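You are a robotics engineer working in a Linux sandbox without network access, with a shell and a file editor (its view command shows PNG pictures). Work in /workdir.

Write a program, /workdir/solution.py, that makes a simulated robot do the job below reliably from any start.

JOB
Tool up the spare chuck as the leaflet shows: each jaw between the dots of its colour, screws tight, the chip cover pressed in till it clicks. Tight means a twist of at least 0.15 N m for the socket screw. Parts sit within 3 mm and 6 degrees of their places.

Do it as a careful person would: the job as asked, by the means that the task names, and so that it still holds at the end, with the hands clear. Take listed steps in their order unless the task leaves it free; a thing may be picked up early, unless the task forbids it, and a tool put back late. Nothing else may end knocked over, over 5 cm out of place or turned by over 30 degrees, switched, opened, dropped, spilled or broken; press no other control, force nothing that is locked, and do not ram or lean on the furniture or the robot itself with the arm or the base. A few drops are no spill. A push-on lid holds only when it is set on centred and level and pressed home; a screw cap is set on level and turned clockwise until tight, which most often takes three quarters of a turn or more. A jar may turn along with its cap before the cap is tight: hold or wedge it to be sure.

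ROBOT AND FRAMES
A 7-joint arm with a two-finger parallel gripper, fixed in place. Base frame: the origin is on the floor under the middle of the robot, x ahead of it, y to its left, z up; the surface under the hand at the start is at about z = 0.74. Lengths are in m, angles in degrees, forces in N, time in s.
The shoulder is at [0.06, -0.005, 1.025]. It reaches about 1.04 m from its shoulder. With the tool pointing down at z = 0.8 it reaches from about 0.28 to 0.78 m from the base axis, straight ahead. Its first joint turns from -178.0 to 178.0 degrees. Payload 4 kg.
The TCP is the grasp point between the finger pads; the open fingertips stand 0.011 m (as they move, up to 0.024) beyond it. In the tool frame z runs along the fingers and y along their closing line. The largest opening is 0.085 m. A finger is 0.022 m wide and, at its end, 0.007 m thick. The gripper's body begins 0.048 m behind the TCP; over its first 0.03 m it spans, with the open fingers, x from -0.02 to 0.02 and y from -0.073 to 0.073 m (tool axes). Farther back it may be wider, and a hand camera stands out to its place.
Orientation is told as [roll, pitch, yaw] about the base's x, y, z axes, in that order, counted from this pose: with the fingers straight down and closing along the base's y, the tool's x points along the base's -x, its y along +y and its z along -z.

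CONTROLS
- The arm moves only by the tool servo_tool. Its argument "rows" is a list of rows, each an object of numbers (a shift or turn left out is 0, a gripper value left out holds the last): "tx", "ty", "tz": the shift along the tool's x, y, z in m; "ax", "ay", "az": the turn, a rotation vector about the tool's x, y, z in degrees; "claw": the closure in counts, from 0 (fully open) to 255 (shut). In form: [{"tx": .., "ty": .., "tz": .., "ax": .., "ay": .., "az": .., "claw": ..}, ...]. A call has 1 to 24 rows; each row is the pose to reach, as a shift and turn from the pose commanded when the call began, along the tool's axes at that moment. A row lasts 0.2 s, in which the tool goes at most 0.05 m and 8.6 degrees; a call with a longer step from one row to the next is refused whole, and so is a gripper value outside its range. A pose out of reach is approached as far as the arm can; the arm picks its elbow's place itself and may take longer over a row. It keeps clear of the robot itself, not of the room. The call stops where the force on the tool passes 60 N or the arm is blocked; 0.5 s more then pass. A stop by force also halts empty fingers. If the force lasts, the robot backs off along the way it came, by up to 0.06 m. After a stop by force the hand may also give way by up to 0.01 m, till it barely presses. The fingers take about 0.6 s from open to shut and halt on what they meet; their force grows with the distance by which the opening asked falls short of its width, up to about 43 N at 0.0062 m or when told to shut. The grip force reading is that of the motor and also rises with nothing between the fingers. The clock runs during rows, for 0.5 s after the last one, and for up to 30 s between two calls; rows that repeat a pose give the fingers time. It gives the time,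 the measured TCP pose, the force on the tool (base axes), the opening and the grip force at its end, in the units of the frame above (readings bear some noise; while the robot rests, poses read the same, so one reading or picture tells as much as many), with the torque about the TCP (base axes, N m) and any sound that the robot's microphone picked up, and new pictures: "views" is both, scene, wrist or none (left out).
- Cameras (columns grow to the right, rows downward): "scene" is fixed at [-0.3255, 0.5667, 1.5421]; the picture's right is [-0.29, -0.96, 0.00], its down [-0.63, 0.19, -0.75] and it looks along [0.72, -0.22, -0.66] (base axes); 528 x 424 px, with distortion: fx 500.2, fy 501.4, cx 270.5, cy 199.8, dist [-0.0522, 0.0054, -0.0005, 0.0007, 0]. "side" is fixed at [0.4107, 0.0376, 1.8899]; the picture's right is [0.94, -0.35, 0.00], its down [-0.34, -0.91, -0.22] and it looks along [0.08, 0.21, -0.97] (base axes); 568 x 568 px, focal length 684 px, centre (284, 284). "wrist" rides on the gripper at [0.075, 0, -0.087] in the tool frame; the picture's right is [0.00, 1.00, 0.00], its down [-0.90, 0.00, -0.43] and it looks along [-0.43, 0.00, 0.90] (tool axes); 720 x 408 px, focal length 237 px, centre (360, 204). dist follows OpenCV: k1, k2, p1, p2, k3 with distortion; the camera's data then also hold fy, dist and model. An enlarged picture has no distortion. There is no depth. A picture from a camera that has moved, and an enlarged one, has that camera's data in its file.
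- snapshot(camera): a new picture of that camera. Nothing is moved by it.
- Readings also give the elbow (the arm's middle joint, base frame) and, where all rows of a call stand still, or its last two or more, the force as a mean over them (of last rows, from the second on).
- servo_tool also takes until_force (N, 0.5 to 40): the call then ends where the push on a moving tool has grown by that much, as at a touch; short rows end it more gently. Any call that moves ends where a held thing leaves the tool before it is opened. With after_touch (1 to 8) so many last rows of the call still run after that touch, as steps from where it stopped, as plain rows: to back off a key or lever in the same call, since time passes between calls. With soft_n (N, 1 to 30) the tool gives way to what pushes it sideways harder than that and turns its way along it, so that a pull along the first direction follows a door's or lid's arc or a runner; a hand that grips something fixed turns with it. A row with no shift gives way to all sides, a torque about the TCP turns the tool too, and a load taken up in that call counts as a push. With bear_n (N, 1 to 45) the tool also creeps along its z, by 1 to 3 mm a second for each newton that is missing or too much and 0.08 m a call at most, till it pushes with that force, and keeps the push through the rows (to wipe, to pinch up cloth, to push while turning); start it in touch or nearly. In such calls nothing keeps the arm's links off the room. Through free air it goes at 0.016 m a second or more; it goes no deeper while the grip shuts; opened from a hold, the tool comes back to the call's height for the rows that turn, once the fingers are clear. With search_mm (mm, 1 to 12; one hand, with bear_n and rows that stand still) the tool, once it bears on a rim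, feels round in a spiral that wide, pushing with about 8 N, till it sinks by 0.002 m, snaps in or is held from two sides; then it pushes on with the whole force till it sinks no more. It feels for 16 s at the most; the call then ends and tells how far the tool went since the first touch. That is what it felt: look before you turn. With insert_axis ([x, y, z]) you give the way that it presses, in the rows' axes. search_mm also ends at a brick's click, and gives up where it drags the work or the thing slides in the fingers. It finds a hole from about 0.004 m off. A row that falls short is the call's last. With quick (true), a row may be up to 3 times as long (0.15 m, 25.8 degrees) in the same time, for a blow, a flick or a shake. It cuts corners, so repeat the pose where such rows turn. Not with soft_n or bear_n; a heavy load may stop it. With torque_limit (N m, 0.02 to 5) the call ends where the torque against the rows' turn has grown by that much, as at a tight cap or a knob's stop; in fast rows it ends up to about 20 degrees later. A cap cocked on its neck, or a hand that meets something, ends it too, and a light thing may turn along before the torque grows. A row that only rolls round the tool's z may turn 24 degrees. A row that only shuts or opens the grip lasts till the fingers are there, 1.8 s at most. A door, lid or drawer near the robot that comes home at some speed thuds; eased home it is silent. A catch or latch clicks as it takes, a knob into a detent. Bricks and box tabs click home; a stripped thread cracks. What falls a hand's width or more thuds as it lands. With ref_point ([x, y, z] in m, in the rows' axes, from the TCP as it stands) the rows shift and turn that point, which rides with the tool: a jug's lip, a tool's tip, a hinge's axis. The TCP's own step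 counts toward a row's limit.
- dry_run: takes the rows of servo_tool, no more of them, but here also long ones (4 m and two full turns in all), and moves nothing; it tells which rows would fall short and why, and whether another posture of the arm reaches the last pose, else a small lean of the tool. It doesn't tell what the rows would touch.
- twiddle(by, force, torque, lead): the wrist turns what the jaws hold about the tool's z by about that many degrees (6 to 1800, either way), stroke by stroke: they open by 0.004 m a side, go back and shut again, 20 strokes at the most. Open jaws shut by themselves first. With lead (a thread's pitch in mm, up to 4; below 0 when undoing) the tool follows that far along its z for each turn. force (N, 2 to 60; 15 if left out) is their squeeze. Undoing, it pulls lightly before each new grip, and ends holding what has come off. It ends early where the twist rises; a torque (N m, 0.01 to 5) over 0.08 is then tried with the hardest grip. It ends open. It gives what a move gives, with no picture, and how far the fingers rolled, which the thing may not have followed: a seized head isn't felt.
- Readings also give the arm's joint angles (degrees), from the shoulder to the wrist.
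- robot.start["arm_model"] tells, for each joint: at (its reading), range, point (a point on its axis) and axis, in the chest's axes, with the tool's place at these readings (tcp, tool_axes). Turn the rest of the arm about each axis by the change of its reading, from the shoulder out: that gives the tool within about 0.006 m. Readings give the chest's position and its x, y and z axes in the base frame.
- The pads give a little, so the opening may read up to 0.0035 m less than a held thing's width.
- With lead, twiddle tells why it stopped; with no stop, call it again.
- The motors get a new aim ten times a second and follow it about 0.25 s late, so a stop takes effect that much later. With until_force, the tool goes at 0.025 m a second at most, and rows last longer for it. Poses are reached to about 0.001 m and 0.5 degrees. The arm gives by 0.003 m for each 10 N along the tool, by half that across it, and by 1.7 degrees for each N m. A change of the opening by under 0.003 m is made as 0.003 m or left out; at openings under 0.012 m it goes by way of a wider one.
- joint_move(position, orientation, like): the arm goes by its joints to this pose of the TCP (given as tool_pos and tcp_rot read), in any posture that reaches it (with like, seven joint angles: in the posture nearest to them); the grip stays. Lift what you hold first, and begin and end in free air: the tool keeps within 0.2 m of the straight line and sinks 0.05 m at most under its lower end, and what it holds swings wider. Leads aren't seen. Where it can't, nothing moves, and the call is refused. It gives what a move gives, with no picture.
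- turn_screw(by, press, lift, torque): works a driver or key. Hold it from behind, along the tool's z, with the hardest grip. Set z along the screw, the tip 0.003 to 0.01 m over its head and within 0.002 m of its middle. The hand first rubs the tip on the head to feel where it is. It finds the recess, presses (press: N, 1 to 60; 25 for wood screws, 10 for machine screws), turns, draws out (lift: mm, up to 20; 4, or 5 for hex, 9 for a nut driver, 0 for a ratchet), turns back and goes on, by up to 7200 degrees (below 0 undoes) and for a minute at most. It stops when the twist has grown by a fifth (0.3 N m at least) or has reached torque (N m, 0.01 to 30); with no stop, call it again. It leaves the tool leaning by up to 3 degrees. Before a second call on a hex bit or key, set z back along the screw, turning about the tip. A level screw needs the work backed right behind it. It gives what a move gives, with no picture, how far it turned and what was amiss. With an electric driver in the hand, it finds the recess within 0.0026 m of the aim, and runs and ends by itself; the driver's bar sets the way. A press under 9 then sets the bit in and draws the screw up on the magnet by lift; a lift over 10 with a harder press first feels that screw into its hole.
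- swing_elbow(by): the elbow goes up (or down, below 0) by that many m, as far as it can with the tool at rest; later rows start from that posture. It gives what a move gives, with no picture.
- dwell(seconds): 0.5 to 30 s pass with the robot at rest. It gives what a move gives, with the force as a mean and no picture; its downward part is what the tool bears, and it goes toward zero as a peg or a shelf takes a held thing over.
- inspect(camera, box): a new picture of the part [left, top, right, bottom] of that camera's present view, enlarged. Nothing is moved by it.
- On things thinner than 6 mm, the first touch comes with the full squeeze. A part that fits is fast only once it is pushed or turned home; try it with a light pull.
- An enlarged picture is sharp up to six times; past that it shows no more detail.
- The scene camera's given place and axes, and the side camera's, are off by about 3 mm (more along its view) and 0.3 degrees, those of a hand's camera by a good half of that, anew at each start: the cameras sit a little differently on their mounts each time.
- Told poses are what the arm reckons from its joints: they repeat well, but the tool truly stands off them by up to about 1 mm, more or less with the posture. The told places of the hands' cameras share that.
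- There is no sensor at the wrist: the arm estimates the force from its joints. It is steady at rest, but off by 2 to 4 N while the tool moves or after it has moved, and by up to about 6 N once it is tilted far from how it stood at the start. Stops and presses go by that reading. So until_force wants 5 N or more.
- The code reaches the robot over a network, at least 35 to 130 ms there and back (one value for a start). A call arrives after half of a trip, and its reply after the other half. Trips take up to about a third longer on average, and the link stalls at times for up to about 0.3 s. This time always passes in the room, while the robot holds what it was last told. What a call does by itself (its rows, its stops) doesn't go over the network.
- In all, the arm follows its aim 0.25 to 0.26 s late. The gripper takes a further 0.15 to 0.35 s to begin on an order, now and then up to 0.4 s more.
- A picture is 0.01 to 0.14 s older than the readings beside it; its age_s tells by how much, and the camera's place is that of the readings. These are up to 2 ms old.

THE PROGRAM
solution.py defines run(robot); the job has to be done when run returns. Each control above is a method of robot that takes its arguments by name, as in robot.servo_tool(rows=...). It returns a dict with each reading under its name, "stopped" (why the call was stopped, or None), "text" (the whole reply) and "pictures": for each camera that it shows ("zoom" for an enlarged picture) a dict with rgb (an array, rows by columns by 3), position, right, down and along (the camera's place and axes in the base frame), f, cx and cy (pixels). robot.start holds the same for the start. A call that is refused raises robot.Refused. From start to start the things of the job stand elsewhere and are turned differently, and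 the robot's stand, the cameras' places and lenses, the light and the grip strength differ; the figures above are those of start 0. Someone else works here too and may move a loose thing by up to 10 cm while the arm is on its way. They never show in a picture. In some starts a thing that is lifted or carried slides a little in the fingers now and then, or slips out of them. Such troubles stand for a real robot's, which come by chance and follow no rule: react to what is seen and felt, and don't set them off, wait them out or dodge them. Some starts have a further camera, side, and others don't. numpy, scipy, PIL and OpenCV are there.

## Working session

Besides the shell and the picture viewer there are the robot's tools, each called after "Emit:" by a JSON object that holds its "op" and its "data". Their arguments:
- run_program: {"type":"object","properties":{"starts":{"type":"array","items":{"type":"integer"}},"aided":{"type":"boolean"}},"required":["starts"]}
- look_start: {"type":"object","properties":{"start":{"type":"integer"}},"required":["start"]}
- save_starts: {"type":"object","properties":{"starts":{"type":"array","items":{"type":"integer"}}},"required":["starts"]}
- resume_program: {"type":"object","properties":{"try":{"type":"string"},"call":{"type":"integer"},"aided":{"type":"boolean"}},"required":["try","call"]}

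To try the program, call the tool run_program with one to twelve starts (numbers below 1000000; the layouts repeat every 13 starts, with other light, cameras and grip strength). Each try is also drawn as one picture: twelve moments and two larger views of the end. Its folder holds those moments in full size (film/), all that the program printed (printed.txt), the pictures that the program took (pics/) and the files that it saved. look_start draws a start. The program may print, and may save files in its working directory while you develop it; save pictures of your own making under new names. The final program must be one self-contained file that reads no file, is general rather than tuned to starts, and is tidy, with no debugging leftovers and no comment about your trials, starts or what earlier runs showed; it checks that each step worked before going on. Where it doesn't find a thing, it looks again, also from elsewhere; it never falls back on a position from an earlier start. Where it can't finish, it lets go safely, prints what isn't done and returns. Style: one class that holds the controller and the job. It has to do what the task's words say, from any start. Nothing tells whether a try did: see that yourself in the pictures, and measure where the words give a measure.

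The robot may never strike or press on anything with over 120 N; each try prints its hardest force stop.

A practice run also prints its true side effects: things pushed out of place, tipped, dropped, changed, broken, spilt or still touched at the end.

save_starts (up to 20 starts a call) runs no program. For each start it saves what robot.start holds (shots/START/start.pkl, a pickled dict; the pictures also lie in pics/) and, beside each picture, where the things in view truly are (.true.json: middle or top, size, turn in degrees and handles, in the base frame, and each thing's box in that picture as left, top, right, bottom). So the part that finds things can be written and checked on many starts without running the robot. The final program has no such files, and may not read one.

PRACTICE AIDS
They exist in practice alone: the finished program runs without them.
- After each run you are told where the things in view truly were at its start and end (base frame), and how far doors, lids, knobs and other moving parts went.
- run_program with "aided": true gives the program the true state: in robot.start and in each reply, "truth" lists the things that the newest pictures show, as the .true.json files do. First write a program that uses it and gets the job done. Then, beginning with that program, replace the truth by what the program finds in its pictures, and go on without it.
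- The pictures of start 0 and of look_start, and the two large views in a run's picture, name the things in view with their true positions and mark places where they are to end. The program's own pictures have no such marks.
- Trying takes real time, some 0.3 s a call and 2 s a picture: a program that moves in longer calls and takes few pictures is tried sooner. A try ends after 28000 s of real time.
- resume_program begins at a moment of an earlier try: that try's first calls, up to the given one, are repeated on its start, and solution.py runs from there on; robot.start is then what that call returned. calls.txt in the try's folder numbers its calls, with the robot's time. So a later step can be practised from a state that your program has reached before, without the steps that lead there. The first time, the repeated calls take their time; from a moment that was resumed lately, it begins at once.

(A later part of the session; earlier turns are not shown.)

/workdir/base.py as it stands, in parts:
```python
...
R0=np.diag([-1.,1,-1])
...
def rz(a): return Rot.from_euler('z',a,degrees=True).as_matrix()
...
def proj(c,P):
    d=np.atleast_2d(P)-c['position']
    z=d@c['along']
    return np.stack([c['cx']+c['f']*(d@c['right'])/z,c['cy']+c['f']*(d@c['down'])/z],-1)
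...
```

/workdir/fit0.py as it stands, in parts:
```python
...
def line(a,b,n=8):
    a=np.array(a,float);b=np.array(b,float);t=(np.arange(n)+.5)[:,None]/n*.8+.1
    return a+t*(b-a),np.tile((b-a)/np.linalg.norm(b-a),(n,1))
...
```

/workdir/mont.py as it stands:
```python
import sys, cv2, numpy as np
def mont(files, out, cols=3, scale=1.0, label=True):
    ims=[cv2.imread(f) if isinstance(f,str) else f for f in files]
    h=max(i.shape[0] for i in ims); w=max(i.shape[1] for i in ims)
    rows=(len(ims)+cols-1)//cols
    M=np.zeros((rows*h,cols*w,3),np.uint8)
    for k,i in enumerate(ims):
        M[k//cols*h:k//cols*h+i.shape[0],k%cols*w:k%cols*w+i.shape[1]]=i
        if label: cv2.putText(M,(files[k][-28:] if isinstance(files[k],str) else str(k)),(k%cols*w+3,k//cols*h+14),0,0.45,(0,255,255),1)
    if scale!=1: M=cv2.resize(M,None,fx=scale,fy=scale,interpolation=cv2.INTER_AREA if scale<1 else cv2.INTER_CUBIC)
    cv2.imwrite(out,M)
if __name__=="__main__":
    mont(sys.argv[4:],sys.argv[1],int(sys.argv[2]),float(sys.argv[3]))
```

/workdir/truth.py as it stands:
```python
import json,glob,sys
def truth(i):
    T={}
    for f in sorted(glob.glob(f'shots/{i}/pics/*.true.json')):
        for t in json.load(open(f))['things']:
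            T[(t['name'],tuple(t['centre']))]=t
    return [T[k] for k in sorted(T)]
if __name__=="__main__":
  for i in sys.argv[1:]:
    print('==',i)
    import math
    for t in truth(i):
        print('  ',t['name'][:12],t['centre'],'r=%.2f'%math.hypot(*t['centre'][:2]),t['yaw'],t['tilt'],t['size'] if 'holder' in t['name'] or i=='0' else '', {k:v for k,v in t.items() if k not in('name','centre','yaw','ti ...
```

```bash
cd /workdir; cat runs/011_start0/out.txt | cut -c1-420
```

```text
['stopped', 'text', 'time', 'tool_pos', 'tcp_rot', 'wrist_force', 'ft_torque', 'opening', 'grip_force', 'joint angles', 'elbow', "joints allow a turn about the tool's z of", 'chest position', 'chest axes', 'truth', 'pictures', 'arm_model']
down t 286.6 [0.5488, 0.408, 0.8636] [0.1, -0.1, -123.1] F [1.9, 0.2, 0.7] T [-0.01, 0.13, 0.2] o 0.0196 0.0 None
[([0.54, 0.398, 0.838], 45.0, 0), ([0.549, 0.407, 0.829], -171.0, 0)]
tw t 299.4 [0.5489, 0.4078, 0.8649] [0.2, 0.2, -143.7] F [1.6, 1.2, 0.0] T [-0.11, 0.37, -0.01] o 0.0203 0.1 the twist at the wrist rose to the torque asked for
   | ['mean force: [1.42, 1.02, 0.01]', 'fingers rolled: 9.0', 'strokes: 2', 'stopped: the twist at the wrist rose to the torque asked for']
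[([0.54, 0.398, 0.838], 45.0, 0), ([0.549, 0.407, 0.829], -171.0, 0)]
tw t 314.9 [0.5485, 0.4091, 0.8643] [-0.2, 0.3, -160.0] F [1.6, 2.7, -1.7] T [0.1, 0.05, 0.15] o 0.0203 0.2 None
   | ['mean force: [1.79, 2.22, -1.95]', 'fingers rolled: 25.0', 'strokes: 2']
[([0.54, 0.398, 0.838], 45.0, 0), ([0.549, 0.407, 0.829], -172.0, 0)]
tw t 322.0 [0.5479, 0.4063, 0.8643] [0.3, -0.3, -147.8] F [1.8, 1.0, 1.3] T [0.05, 0.08, 0.03] o 0.0196 0.0 None
   | ['mean force: [1.08, 1.86, 1.2]', 'fingers rolled: 25.0', 'strokes: 1']
[([0.54, 0.398, 0.838], 45.0, 0), ([0.549, 0.407, 0.829], -173.0, 0)]
[([0.54, 0.398, 0.838], 45.0, 0), ([0.549, 0.407, 0.829], -173.0, 0)]
at key t 335.9 [0.6984, 0.2684, 0.8622] [0.2, 0.1, -25.7] F [2.1, 0.8, 2.1] T [-0.06, 0.35, 0.04] o 0.0395 0.1 None
grip t 337.0 [0.6981, 0.2676, 0.8601] [0.1, 0.0, -25.8] F [2.0, 0.4, -0.4] T [0.12, 0.24, 0.09] o 0.0178 42.8 None
up t 339.2 [0.6972, 0.267, 0.9715] [0.3, -0.2, -25.7] F [0.4, -1.0, -0.5] T [0.15, 0.23, 0.07] o 0.0178 42.9 None
[{'name': 't-handle hex key', 'centre': [0.697, 0.268, 0.914], 'size': [0.076, 0.018, 0.114], 'yaw': -26.0, 'tilt': 1, 'foot_top_z': [0.857, 0.971]}]
[-0.0002  0.001  -0.0575]
over t 343.5 [0.5483, 0.4081, 0.9656] [-0.2, -0.1, -60.0] F [2.2, 0.5, 0.3] T [0.11, 0.15, 0.08] o 0.0178 42.8 None
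[([0.54, 0.398, 0.838], 45.0, 0), ([0.549, 0.407, 0.829], -173.0, 0)]
ts0.15 t 406.5 [0.5473, 0.4126, 0.9603] [-0.1, -1.3, -139.2] F [0.5, 0.2, -0.1] T [-0.04, 0.08, 0.12] o 0.0178 42.8 the bit has found no recess
   | ['mean force: [1.14, 0.1, 3.68]', 'turned: 0.0', 'stopped: the bit has found no recess']
[([0.54, 0.398, 0.838], 45.0, 0), ([0.549, 0.407, 0.829], -173.0, 0)]
ts0.3 t 421.9 [0.5484, 0.4083, 0.9553] [0.3, -0.8, -121.5] F [0.6, 0.2, 1.2] T [0.02, 0.08, 0.17] o 0.0178 41.9 the twist has grown
   | ['turned: 5.0', 'stopped: the twist has grown']
[([0.54, 0.398, 0.838], 45.0, 0), ([0.549, 0.407, 0.829], -139.0, 0)]
ts0.6 t 487.0 [0.5485, 0.4131, 0.9603] [-0.3, -1.5, -132.0] F [1.3, 0.2, 1.5] T [-0.04, 0.11, 0.01] o 0.0178 43.1 the bit has found no recess
   | ['mean force: [1.28, 0.32, 3.59]', 'turned: 0.0', 'stopped: the bit has found no recess']
[([0.54, 0.398, 0.838], 45.0, 0), ([0.549, 0.407, 0.829], -143.0, 0)]
ts1.5 t 552.5 [0.5478, 0.413, 0.9604] [0.0, -1.3, -150.4] F [2.0, 0.9, -0.3] T [-0.02, 0.39, 0.05] o 0.0178 42.3 the bit has found no recess
   | ['mean force: [1.5, 0.42, 3.7]', 'turned: 0.0', 'stopped: the bit has found no recess']
[([0.54, 0.398, 0.838], 45.0, 0), ([0.549, 0.407, 0.829], -144.0, 0)]
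```

```bash
cd /workdir
python3 - <<'E'
import pickle,numpy as np,glob
from base import *
from truth import truth
np.set_printoptions(precision=4,suppress=True,linewidth=200)
for i in list(range(15))+[19,20,26,1000,54321,999999]:
    s=pickle.load(open(f'shots/{i}/start.pkl','rb')); w=s['pictures']['wrist']
    R=Rot.from_euler('xyz',s['tcp_rot'],degrees=True).as_matrix()@R0
    sc=s['pictures']['scene']; a=sc['position']+sc['along']*(.78-sc['position'][2])/sc['along'][2]
    T=truth(i); L=[(t['centre'][:2],t['yaw']) for t in T if t['name']=='leaflet']
    print(i,R.T@(w['position']-s['tool_pos']),R.T@w['along'],w['f'],w['rgb'].shape[:2],'dist' in w,s['tool_pos'],s['tcp_rot'][2],np.round(s['arm_model']['point'][1]+np.array(s['chest position']),3),a[:2].round(2),L)
print(s['arm_model']['range'])
E
```

```text
0 [ 0.0744 -0.0005 -0.0869] [-0.4321  0.0009  0.9018] 237.0 (408, 720) False [0.4215, 0.1843, 1.0517] 0.0 [ 0.06  -0.005  1.025] [0.51 0.32] []
1 [ 0.0743  0.0001 -0.0872] [-0.4301 -0.0001  0.9028] 237.0 (408, 720) False [0.3538, -0.2933, 1.0949] 0.0 [ 0.056 -0.004  1.025] [ 0.47 -0.2 ] []
2 [ 0.0756  0.0006 -0.0869] [-0.4284 -0.0007  0.9035] 237.0 (408, 720) False [0.0014, 0.3766, 1.0748] 0.1 [0.065 0.001 1.025] [0.3  0.45] []
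3 [ 0.0748  0.0009 -0.0872] [-0.4305 -0.0003  0.9026] 237.0 (408, 720) False [0.1639, 0.4297, 1.0605] 0.0 [ 0.065 -0.002  1.025] [0.42 0.36] []
4 [ 0.0754  0.0006 -0.0869] [-0.4299 -0.0001  0.9028] 237.0 (408, 720) False [0.4713, 0.1944, 1.0387] 0.0 [ 0.06  -0.005  1.025] [ 0.47 -0.12] []
5 [ 0.0748  0.0004 -0.087 ] [-0.4314  0.0003  0.9021] 237.0 (408, 720) False [0.4749, 0.2647, 1.0233] 0.0 [ 0.062 -0.005  1.025] [0.54 0.25] []
6 [ 0.0753  0.0005 -0.0871] [-0.4308  0.0013  0.9025] 237.0 (408, 720) False [0.4388, -0.136, 1.0436] -0.2 [ 0.061 -0.005  1.025] [ 0.47 -0.18] [([0.785, -0.106], -78.0)]
7 [ 0.0757 -0.0003 -0.0869] [-0.4287  0.0001  0.9035] 237.0 (408, 720) False [0.1939, 0.4164, 1.0737] 0.1 [ 0.065 -0.002  1.025] [0.7  0.22] []
8 [ 0.0744  0.     -0.0871] [-0.4302  0.      0.9027] 237.0 (408, 720) False [0.4045, -0.2184, 1.12] 0.0 [ 0.059 -0.005  1.025] [ 0.6 -0.2] []
9 [ 0.0755  0.0003 -0.087 ] [-0.4294  0.0008  0.9031] 237.0 (408, 720) False [0.4596, 0.0089, 1.1164] -0.1 [ 0.056 -0.004  1.025] [0.52 0.22] []
10 [ 0.0757  0.0001 -0.0869] [-0.4312  0.0009  0.9022] 237.0 (408, 720) False [0.4525, 0.3006, 1.0643] 0.0 [ 0.062 -0.004  1.025] [0.72 0.29] []
11 [ 0.0756  0.0007 -0.0867] [-0.4295 -0.0011  0.9031] 237.0 (408, 720) False [0.0856, 0.4514, 1.0701] 0.0 [0.065 0.    1.025] [0.43 0.36] []
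12 [ 0.0753 -0.0004 -0.0874] [-0.4311  0.0012  0.9023] 237.0 (408, 720) False [0.455, 0.0661, 1.0269] -0.1 [ 0.057 -0.004  1.025] [0.62 0.19] []
13 [ 0.0745  0.0004 -0.087 ] [-0.4309  0.      0.9024] 237.0 (408, 720) False [0.4529, 0.0786, 1.1186] 0.0 [ 0.057 -0.004  1.025] [0.55 0.31] []
14 [ 0.0757  0.0008 -0.0868] [-0.4299  0.0004  0.9028] 237.0 (408, 720) False [0.4422, -0.126, 1.1038] -0.1 [ 0.06  -0.006  1.025] [ 0.54 -0.19] []
19 [ 0.0753 -0.0009 -0.0873] [-0.4301  0.0012  0.9028] 237.0 (408, 720) False [0.3907, 0.2431, 1.1195] -0.1 [ 0.063 -0.005  1.025] [ 0.5  -0.08] []
20 [ 0.0742  0.     -0.087 ] [-0.4287  0.0014  0.9035] 237.0 (408, 720) False [0.1479, 0.4212, 1.1087] 0.0 [ 0.065 -0.001  1.025] [0.53 0.27] []
26 [ 0.0754  0.0005 -0.0872] [-0.4305 -0.0002  0.9027] 237.0 (408, 720) False [0.1245, 0.4217, 1.0667] 0.0 [ 0.065 -0.001  1.025] [0.39 0.29] []
1000 [ 0.0758 -0.0001 -0.0872] [-0.4294 -0.0019  0.9031] 237.0 (408, 720) False [0.4544, 0.2546, 1.0226] 0.0 [ 0.061 -0.005  1.025] [0.54 0.12] [([0.795, 0.435], -48.0)]
54321 [ 0.0747  0.0008 -0.0869] [-0.4308 -0.0009  0.9025] 237.0 (408, 720) False [0.1465, 0.4364, 1.076] 0.0 [ 0.065 -0.001  1.025] [0.53 0.25] []
999999 [ 0.0759 -0.0005 -0.087 ] [-0.4298 -0.0012  0.9029] 237.0 (408, 720) False [0.1033, 0.3609, 1.0883] 0.0 [ 0.065 -0.001  1.025] [0.37 0.3 ] []
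[[-175.0, 175.0], [-126.0, 126.0], [-175.0, 175.0], [2.0, 145.0], [-175.0, 175.0], [-117.0, 117.0], [-175.0, 175.0]]
```

```bash
cd /workdir; python3 - <<'E'
import pickle,numpy as np,cv2
from mont import mont
ims=[]
for s,names in ((101,None),(106,None)):
    L=pickle.load(open(f'runs/007_start{s}/log.pkl','rb'))
    seen={}
    for e in L:
        if e.get('tag')=='close':
            k=(e['thing']['name'],e['thing']['tilt']>40)
            if seen.get(k,0)<1:
                seen[k]=seen.get(k,0)+1; ims.append(e['pic']['rgb'][24:384,180:540,::-1].copy())
mont(ims[:12],'pics/tmp.png',4,1.0)
for s in range(101,113):
    L=pickle.load(open(f'runs/007_start{s}/log.pkl','rb'))
    print(s,s%13,[(t['name'][:7],t['centre'][:2],t['yaw']) for t in L[-1]['things'] if t['name'] in('leaflet','chuck parts holder','hex key holder')])
E
```

```text
101 10 [('chuck p', [0.764, -0.014], -45.0), ('hex key', [0.835, 0.181], -16.0), ('leaflet', [0.809, 0.495], -43.0)]
102 11 [('chuck p', [0.643, 0.103], -46.0), ('hex key', [0.736, 0.252], -66.0), ('leaflet', [0.779, 0.511], -46.0)]
103 12 [('chuck p', [0.719, -0.078], -46.0), ('hex key', [0.864, 0.04], -34.0), ('leaflet', [0.795, 0.435], -48.0)]
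104 0 [('chuck p', [0.611, 0.115], -45.0), ('hex key', [0.697, 0.269], -26.0), ('leaflet', [0.631, 0.598], -42.0)]
105 1 [('chuck p', [0.443, -0.529], -94.0), ('hex key', [0.598, -0.421], -82.0), ('leaflet', [0.81, -0.343], -78.0)]
106 2 [('chuck p', [0.47, 0.148], -46.0), ('hex key', [0.555, 0.384], -51.0), ('leaflet', [0.561, 0.652], -45.0)]
107 3 [('chuck p', [0.63, 0.131], -51.0), ('hex key', [0.73, 0.323], -43.0), ('leaflet', [0.613, 0.646], -62.0)]
108 4 [('chuck p', [0.451, -0.403], -92.0), ('hex key', [0.606, -0.356], -76.0), ('leaflet', [0.787, -0.256], -95.0)]
109 5 [('chuck p', [0.721, 0.04], -56.0), ('hex key', [0.779, 0.197], -72.0), ('leaflet', [0.795, 0.532], -47.0)]
110 6 [('chuck p', [0.454, -0.447], -88.0), ('hex key', [0.629, -0.455], -93.0), ('leaflet', [0.785, -0.106], -78.0)]
111 7 [('chuck p', [0.706, -0.068], -40.0), ('hex key', [0.891, 0.058], -53.0), ('leaflet', [0.932, 0.334], -44.0)]
112 8 [('chuck p', [0.602, -0.454], -91.0), ('hex key', [0.737, -0.359], -122.0), ('leaflet', [0.984, -0.136], -94.0)]
```

View /workdir/pics/tmp.png

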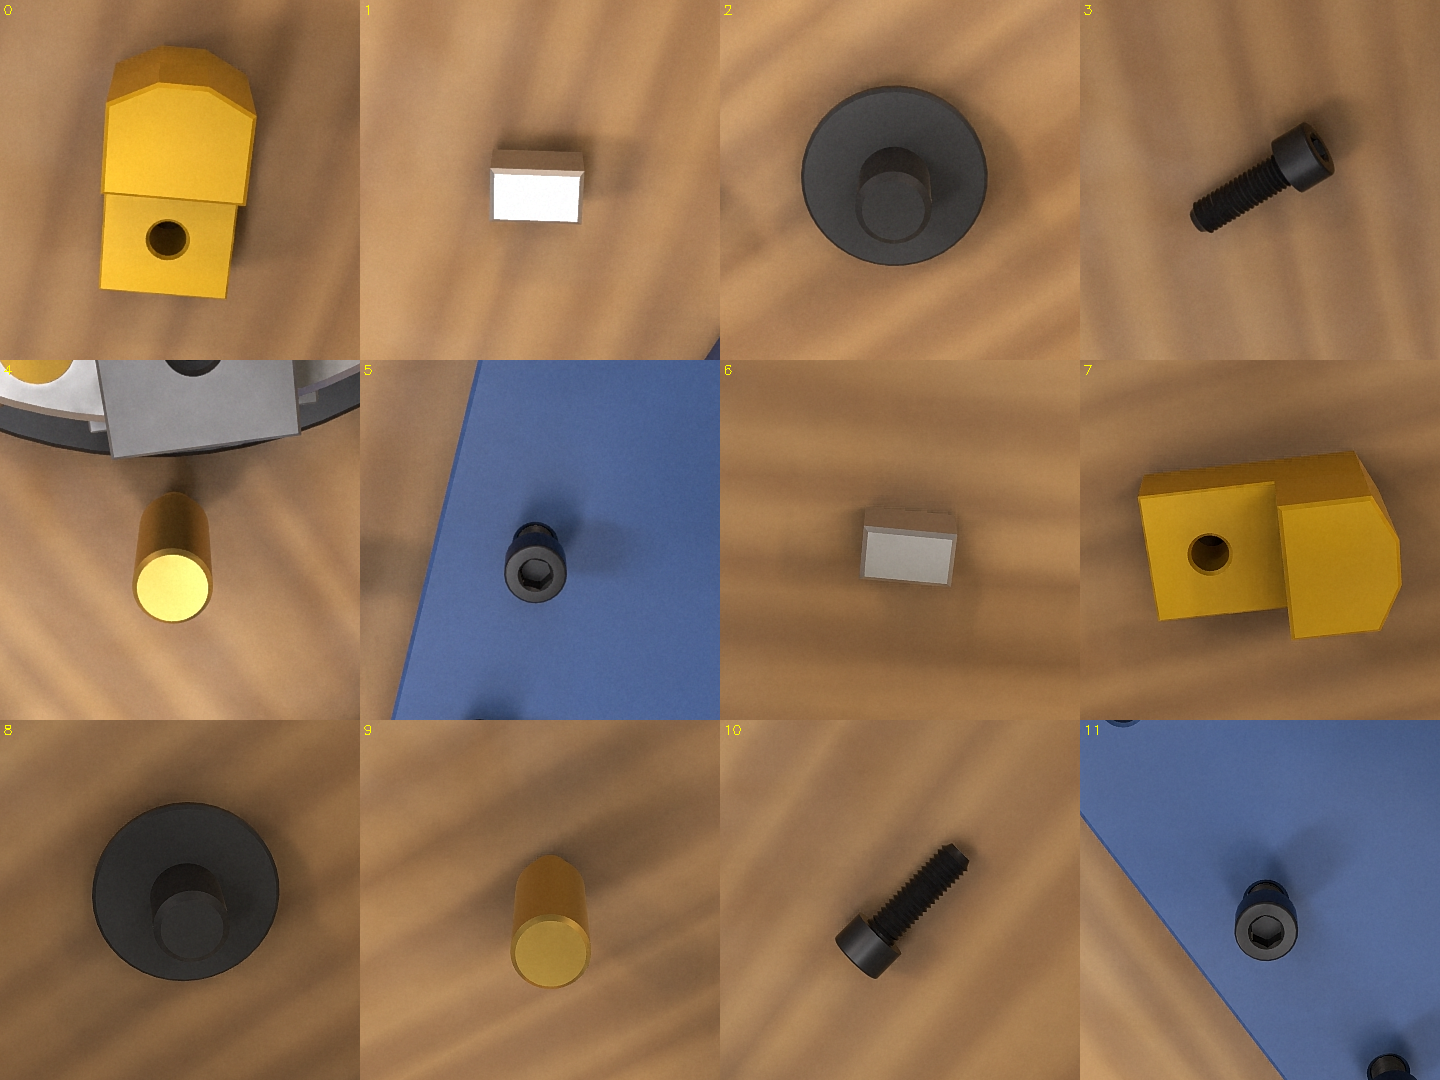

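```bash
cd /workdir; cat > colstat.py <<'E'
import pickle,numpy as np,cv2
from base import *
np.set_printoptions(precision=2,suppress=True,linewidth=200)
def chroma(rgb):
    g=np.log(cv2.GaussianBlur(rgb.astype(np.float32),(0,0),.8)+6)
    return np.dstack([g[...,0]-g[...,1],g[...,2]-g[...,1],g[...,1]])
import matplotlib; matplotlib.use('Agg')
E
python3 -c "import matplotlib" 2>&1 | tail -1
cat > colstat.py <<'E'
import pickle,numpy as np,cv2
from base import *
np.set_printoptions(precision=2,suppress=True,linewidth=200)
def chroma(rgb):
    g=np.log(cv2.GaussianBlur(rgb.astype(np.float32),(0,0),.8)+6)
    return np.dstack([g[...,0]-g[...,1],g[...,2]-g[...,1],g[...,1]])
M=np.full((900,1400,3),255,np.uint8)
col={'jaw key':(0,0,0),'top jaw':(255,0,255),'stop post':(0,160,0),'side':(0,200,200),'socket screw':(255,0,0),'chip cover':(255,150,0),'chuck parts holder':(120,60,0),'t-handle hex key':(0,0,255)}
def px(c,k): return (int(300+c[0]*200+700*k),int(400-c[1]*200)) if k==0 else (int(1050+c[2]*150),int(400-c[1]*200))
for s in range(101,113):
    L=pickle.load(open(f'runs/007_start{s}/log.pkl','rb')); W=[]
    for e in L[:-1]:
        c=chroma(e['pic']['rgb']); m=(c[...,0]>.12)&(c[...,0]<.5)&(c[...,1]<-.2)&(c[...,1]>-.8)
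        if m.mean()<.15: continue
        w=np.median(c[m],0); W.append(w); c=c-w
        for q in c[m][::3000]:
            for k in (0,1): cv2.circle(M,px(q,k),1,(150,150,150),-1)
        for t in L[-1]['things']:
            if t['name'] not in col: continue
            P=np.array(t['centre']); pts=[(P.copy(),t['name'])]
            if t['tilt']<40: pts[0][0][2]=t['foot_top_z'][1]
            if t['name']=='top jaw': pts[0][0][:]+=rz(t['yaw'])@[-.015,0,0]
            if t['name']=='stop post' and t['tilt']<40: pts.append((P+[0,0,-.003],'side'))
            for P,n in pts:
                u,v=proj(e['pic'],P)[0].astype(int)
                if 3<u<717 and 3<v<405:
                    for k in (0,1): cv2.circle(M,px(c[v,u],k),2,col[n],-1)
    print(s,np.median(W,0),np.std(W,0))
for k in (0,1):
    for a in np.arange(-2,2.1,.5):
        cv2.line(M,px((a,-2,a),k),px((a,2,a),k),(200,200,200) if a else (0,0,0)); cv2.line(M,px((-1.5,a,-2),k),px((1.7,a,2),k),(200,200,200) if a else (0,0,0))
cv2.imwrite('pics/tmp.png',M)
E
python3 colstat.py
```

```text
ModuleNotFoundError: No module named 'matplotlib'
101 [ 0.27 -0.35  4.94] [0.01 0.02 0.06]
102 [ 0.29 -0.39  4.77] [0.02 0.02 0.11]
103 [ 0.28 -0.41  4.67] [0.01 0.02 0.06]
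104 [ 0.27 -0.37  4.74] [0.01 0.02 0.08]
105 [ 0.27 -0.36  4.75] [0.01 0.02 0.09]
106 [ 0.27 -0.37  4.81] [0.01 0.02 0.13]
107 [ 0.26 -0.34  4.65] [0.01 0.02 0.06]
108 [ 0.3  -0.38  4.68] [0.01 0.02 0.07]
109 [ 0.24 -0.36  4.81] [0.01 0.02 0.09]
110 [ 0.34 -0.43  4.65] [0.01 0.02 0.09]
111 [ 0.33 -0.41  4.8 ] [0.01 0.02 0.07]
112 [ 0.27 -0.38  4.66] [0.01 0.02 0.08]
```

View /workdir/pics/tmp.png

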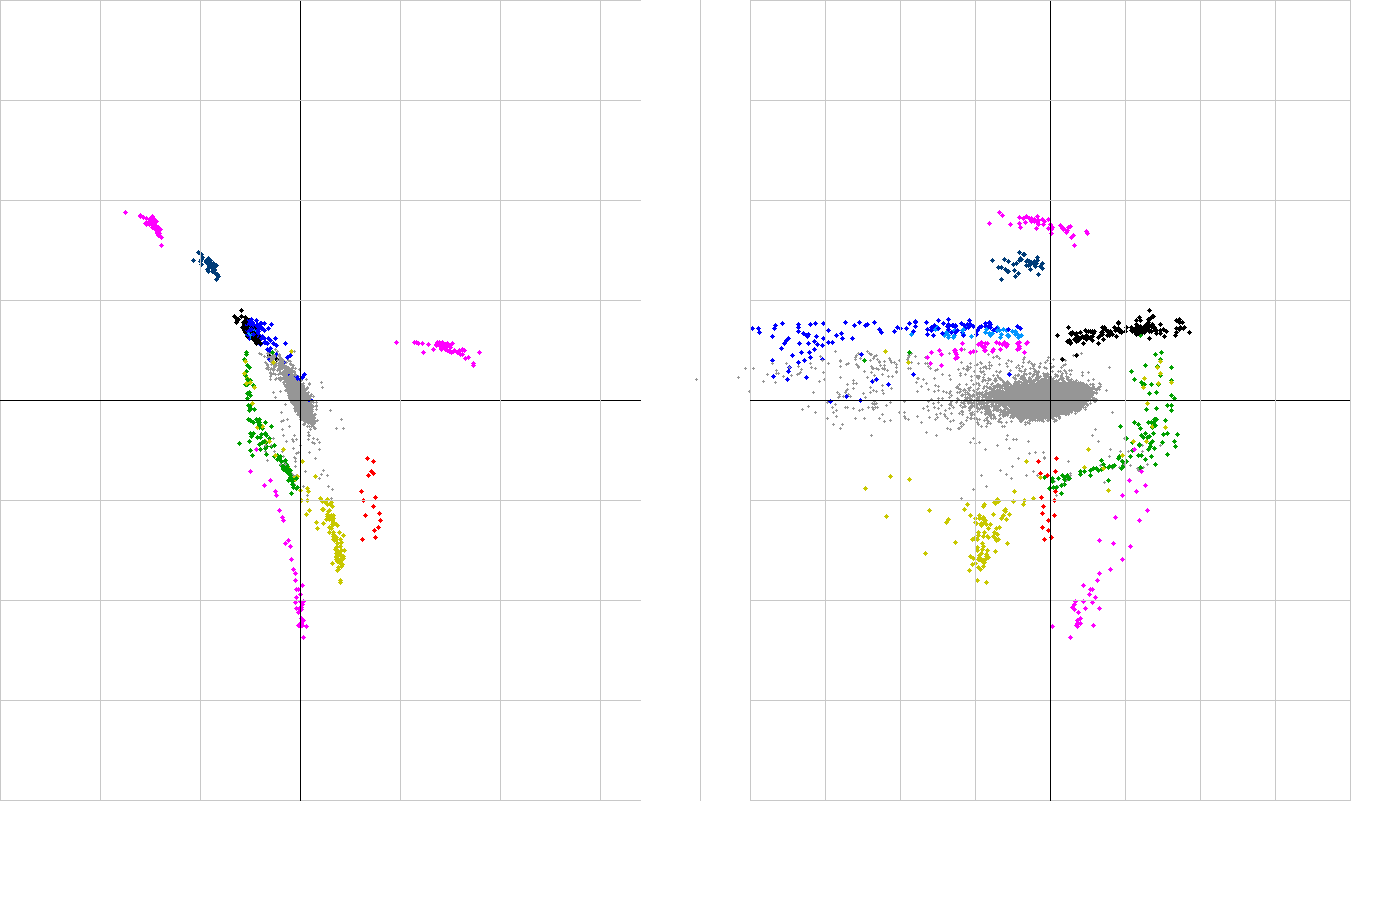

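```bash
mkdir -p /workdir/src; cd /workdir; cat > src/a_geometry.py <<'E'
"""Tools up the spare chuck: chip cover, jaw keys, top jaws, screws and stop posts.

Things are found with the wrist camera, by colour and by fitting the edges of their shapes.
Poses are 4 x 4 matrices in metres; shapes are written down in millimetres; angles are degrees.
"""
from types import SimpleNamespace as Record

import cv2
import numpy as np
from numpy.linalg import inv, norm
from scipy.spatial import ConvexHull
from scipy.spatial.transform import Rotation

MM = 0.001
BENCH = 0.74
UP = np.array([0.0, 0.0, 1.0])


# ---------------------------------------------------------------- poses

def pose(at=(0, 0, 0), roll=0, pitch=0, yaw=0):
    matrix = np.eye(4)
    matrix[:3, :3] = Rotation.from_euler("xyz", (roll, pitch, yaw), degrees=True).as_matrix()
    matrix[:3, 3] = at
    return matrix


def twisted(shift, turn):
    """The pose of a shift and a rotation vector."""
    matrix = np.eye(4)
    matrix[:3, :3] = Rotation.from_rotvec(turn, degrees=True).as_matrix()
    matrix[:3, 3] = shift
    return matrix


def turn_of(matrix):
    return Rotation.from_matrix(matrix[:3, :3]).as_rotvec(degrees=True)


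def shifted(matrix, shift):
    moved = matrix.copy()
    moved[:3, 3] += shift
    return moved


def apply(matrix, points):
    return np.asarray(points) @ matrix[:3, :3].T + matrix[:3, 3]


def heading(vector):
    return np.degrees(np.arctan2(vector[1], vector[0]))


def along(angle):
    return np.array([np.cos(np.radians(angle)), np.sin(np.radians(angle)), 0.0])


def wrapped(angle):
    return (angle + 180) % 360 - 180


def lean(matrix):
    """The angle between a frame's z axis and the vertical."""
    return np.degrees(np.arccos(min(1.0, abs(matrix[2, 2]))))


# ---------------------------------------------------------------- shapes

def circle(radius, x=0, y=0, sides=24):
    angles = np.arange(sides) * 2 * np.pi / sides
    return np.c_[np.cos(angles), np.sin(angles)] * radius / np.cos(np.pi / sides) ** 0.7 + (x, y)


def oblong(x0, x1, half):
    return np.array([(x0, -half), (x1, -half), (x1, half), (x0, half)], float)


def ring(outline, z):
    return np.c_[outline, np.full(len(outline), z)]


def prism(outline, z0, z1, chamfer=0):
    """The corners of an upright prism over a convex, anticlockwise outline."""
    sides = np.roll(outline, -1, 0) - outline
    after = sides[:, ::-1] * (-1, 1) / norm(sides, axis=1)[:, None]
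    before = np.roll(after, 1, 0)
    inner = outline + chamfer * (before + after) / (1 + (before * after).sum(1))[:, None]
    return np.vstack([ring(inner, z0), ring(outline, z0 + chamfer),
                      ring(outline, z1 - chamfer), ring(inner, z1)])


def shape(solids, marks=(), spacing=2.0):
    """A union of convex solids with flat marks on upward faces: its planes and points along its edges."""
    hulls = [ConvexHull(solid * MM) for solid in solids]
    planes = [np.unique(hull.equations.round(7), axis=0) for hull in hulls]
    edges = [(a * MM, b * MM, UP, UP, -1) for mark in marks for a, b in zip(mark, np.roll(mark, 1, 0))]
    for index, hull in enumerate(hulls):
        for face, (corners, neighbours) in enumerate(zip(hull.simplices, hull.neighbors)):
            for opposite, other in enumerate(neighbours):
                left, right = hull.equations[[face, other], :3]
                if other > face and left @ right < 0.9999:
                    edges.append((*hull.points[np.delete(corners, opposite)], left, right, index))
    rows = []
    for a, b, left, right, index in edges:
        length = norm(b - a)
        count = max(1, round(length / (spacing * MM)))
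        if length > 0.7 * MM and (length > 1.5 * MM or left @ right < 0.9 or index < 0):
            rows += [np.r_[a + (b - a) * (k + 0.5) / count, (b - a) / length, left, right, index]
                     for k in range(count)]
    rows = np.array(rows)
    for index, faces in enumerate(planes):
        height = rows[:, :3] @ faces[:, :3].T + faces[:, 3]
        buried = (height.max(1) < 1e-5) & ((height > -1e-5).sum(1) < 2)
        rows = rows[~(buried & (rows[:, 12] >= 0) & (rows[:, 12] != index))]
    corners = [hull.points[hull.vertices] for hull in hulls]
    every = np.vstack(corners)
    middle = (every.min(0) + every.max(0)) / 2
    return Record(points=rows[:, :3], tangents=rows[:, 3:6], left=rows[:, 6:9], right=rows[:, 9:12],
                  crease=((rows[:, 6:9] * rows[:, 9:12]).sum(1) < 0.9) | (rows[:, 12] < 0),
                  planes=planes, corners=corners, every=every, middle=middle,
                  radius=norm(every - middle, axis=1).max())


def distance(form, points):
    """How far points (in the shape's frame) lie outside a shape; below zero inside it."""
    return np.min([(points @ faces[:, :3].T + faces[:, 3]).max(1) for faces in form.planes], axis=0)


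def hidden(form, eye, points, margin):
    """Which points the shape, grown by the margin, hides from the eye (all in the shape's frame)."""
    result = np.zeros(len(points), bool)
    for faces in form.planes:
        start = faces[:, :3] @ eye + faces[:, 3] - margin
        rate = (points - eye) @ faces[:, :3].T
        when = -start / np.where(np.abs(rate) < 1e-12, 1e-12, rate)
        enter = np.where(rate < 0, when, 0).max(1)
        result |= enter < np.where(rate >= 0, when, 1).min(1).clip(max=1)
    return result


def resting(form, roll=0, pitch=0):
    """The pose of a shape that rests, so turned, on the plane z = 0 with its middle over the origin."""
    turned = pose(roll=roll, pitch=pitch)
    x, y, _ = apply(turned, form.middle)
    return shifted(turned, (-x, -y, -apply(turned, form.every)[:, 2].min()))


def chuck_shape():
    solids = [prism(circle(100, sides=48), -70, -60), prism(circle(79.5, sides=48), -60, 0, 1)]
    marks = [ring(circle(18.9), 0)]
    for angle in (0, 120, 240):
        station = pose(yaw=angle)
        solids.append(apply(station, prism(oblong(24, 82, 15), -8, 10)))
        marks += [apply(station, mark) for mark in (
            ring(oblong(33, 47, 11), 10), ring(circle(4.7, 66, 0, 12), 10),
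            ring(circle(6.5, 64, 25, 16), 0), ring(circle(6.5, 64, -25, 16), 0),
            ring(circle(5.7, *60 * along(60)[:2], 16), 0))]
    return shape(solids, marks, spacing=4)


def jaw_shape():
    def outline(back):
        return np.array([(-40, -4.5), (-34.5, -15), (back, -15), (back, 15), (-34.5, 15), (-40, 4.5)])
    return shape([prism(outline(14), 0, 18, 0.7), prism(outline(-16), 0, 36, 0.7)], [ring(circle(5.2, sides=16), 18)])


HOLDER_HOLES = [(x, y) for x in (-52, 0, 52) for y in (-30, 30)]
CHUCK = chuck_shape()
HOLDER = shape([prism(oblong(-75, 75, 52), 0, 20)], [ring(circle(5.3, x, y, 10), 20) for x, y in HOLDER_HOLES], 5)
HEX_KEY = shape([prism(oblong(-45, 45, 40), 0, 40), prism(circle(3.5, sides=6), 40, 102),
                 prism(oblong(-38, 38, 9), 102, 120)], spacing=5)
LEAFLET = shape([np.array([(x, y, z) for x in (-210, 210) for y, z in ((0, 0), (134, 265), (193, 0))], float)],
                spacing=10)
COVER = shape([prism(circle(18, sides=32), 0, 8), prism(circle(21, sides=32), 7.5, 10), prism(circle(8), 8, 30, 1.2)])
KEY = shape([prism(oblong(-6, 6, 10), 0, 16, 0.8)], spacing=1.5)
JAW = jaw_shape()
SCREW = shape([prism(circle(3.9, sides=16), 0, 27, 0.6), prism(circle(6.5), 25, 33, 0.6)], [ring(circle(3.3, sides=12), 33)])
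POST = shape([prism(circle(5), 0, 14, 0.8), prism(circle(8), 12, 51, 1)])
E
cat > src/b_kinds.py <<'E'

# For each kind of part: its shape, its colour, how many there are, and the turns in which it can rest.
JAW_RESTS = ((0, 0), (90, 0), (-90, 0), (0, 90), (180, 0), (180, 31))
KINDS = {
    "chip cover": Record(form=COVER, colour="dark", count=1, round=True, rests=((0, 0), (180, 0), (0, 123))),
    "jaw key": Record(form=KEY, colour="grey", count=3, round=False, rests=((0, 0), (90, 0), (0, 90))),
    "red jaw": Record(form=JAW, colour="red", count=1, round=False, rests=JAW_RESTS),
    "blue jaw": Record(form=JAW, colour="blue", count=1, round=False, rests=JAW_RESTS),
    "yellow jaw": Record(form=JAW, colour="yellow", count=1, round=False, rests=JAW_RESTS),
    "screw": Record(form=SCREW, colour="dark", count=3, round=True, rests=((0, 83), (180, 0))),
    "stop post": Record(form=POST, colour="yellow", count=3, round=True, rests=((0, 0), (0, 90), (180, 0))),
}


# ---------------------------------------------------------------- the hand

FULL_OPENING = 0.0851
TOOL_DOWN = pose(pitch=180)
CAMERA_MOUNT = pose((0.075, 0, -0.087), pitch=-25.5) @ pose(yaw=90)
CAMERA_FOCAL, CAMERA_SIZE = 237.0, np.array([720, 408])


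def fingertip(opening):
    """How far the fingertips stand beyond the TCP at this opening."""
    return 0.011 + 0.93 * (np.sqrt(0.057 ** 2 - (opening / 2 - 0.005) ** 2) - 0.043)


def claw(opening):
    return int(np.clip(round(255 * (1 - opening / FULL_OPENING)), 0, 255))


def hand_boxes(opening, tip=None):
    """The hand as boxes (low corner, high corner) in the tool frame; the first six are the fingers."""
    y, z = opening / 2 / MM, (tip or fingertip(opening)) / MM
    finger = [((-11, y, z - 38), (11, y + 7, z)), ((-11, y + 7, z - 45), (11, y + 14, z - 7)),
              ((-19, y, z - 60), (19, y + 33, z - 37))]
    mirrored = [((lo[0], -hi[1], lo[2]), (hi[0], -lo[1], hi[2])) for lo, hi in finger]
    body = [((-20, -73, -110), (20, 73, z - 60)), ((-54, -42, -127), (40, 42, -78)),
            ((0, -46, -175), (98, 46, -80)), ((-48, -48, -380), (48, 48, -120))]
    return np.array(finger + mirrored + body) * MM


def box_corners(boxes):
    picks = np.indices((2, 2, 2)).reshape(3, -1).T
    return boxes[:, picks, np.arange(3)]


def finger_shape(opening):
    """The fingers, as far as needed to tell what they hide."""
    boxes = hand_boxes(opening)[:6]
    planes = [np.vstack([np.c_[-np.eye(3), lo], np.c_[np.eye(3), -hi]]) for lo, hi in boxes]
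    return Record(planes=planes, corners=list(box_corners(boxes)), middle=np.zeros(3), radius=0.1)


class ChuckSetter:
    """Drives the arm and does the job."""
E
python3 - <<'E'
import numpy as np
exec(open('src/a_geometry.py').read()+open('src/b_kinds.py').read())
np.set_printoptions(precision=3,suppress=True)
print(CAMERA_MOUNT,TOOL_DOWN)
for n in 'CHUCK HOLDER HEX_KEY LEAFLET COVER KEY JAW SCREW POST'.split():
    f=globals()[n]; print(n,len(f.points),[len(p) for p in f.planes],f.radius)
# stable faces
for n,f in (('cover',COVER),('jaw',JAW),('screw',SCREW),('post',POST)):
    g=np.random.default_rng(0).uniform(f.every.min(0),f.every.max(0),(60000,3)); com=g[distance(f,g)<0].mean(0)
    h=ConvexHull(f.every); out=set()
    for s,e in zip(h.simplices,h.equations):
        q=com-(com@e[:3]+e[3])*e[:3]
        if (h.equations[:,:3]@q+h.equations[:,3]).max()<1e-7: out.add((round(np.degrees(np.arccos(-e[2]))),) + ((round(heading(e)),) if n=='jaw' else ()))
    print(n,com*1000,sorted(out))
E
```

```text
[[ 0.    -0.903 -0.431  0.075]
 [ 1.     0.     0.     0.   ]
 [ 0.    -0.431  0.903 -0.087]
 [ 0.     0.     0.     1.   ]] [[-1.  0.  0.  0.]
 [ 0.  1.  0.  0.]
 [-0.  0. -1.  0.]
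 [ 0.  0.  0.  1.]]
CHUCK 1927 [50, 146, 6, 6, 6] 0.10784272009136268
HOLDER 280 [6] 0.09180958555619342
HEX_KEY 332 [6, 8, 6] 0.08499999999999999
LEAFLET 278 [5] 0.2663991366352376
COVER 664 [34, 34, 74] 0.02347758288869276
KEY 208 [14] 0.013705473359209451
JAW 573 [20, 20] 0.03540183611057483
SCREW 404 [50, 74] 0.017534615956038176
POST 720 [74, 74] 0.026453854223736993
cover [-0.034 -0.039  9.151] [(0,), (68,), (90,), (125,), (180,)]
jaw [-16.399  -0.067  14.305] [(0, -180), (45, -90), (90, -152), (90, -90), (90, 0), (90, 90), (90, 152), (90, 180), (149, 0)]
screw [ 0.01  -0.03  20.194] [(0,), (84,), (180,)]
post [ 0.025 -0.029 28.738] [(0,), (90,), (180,)]
```

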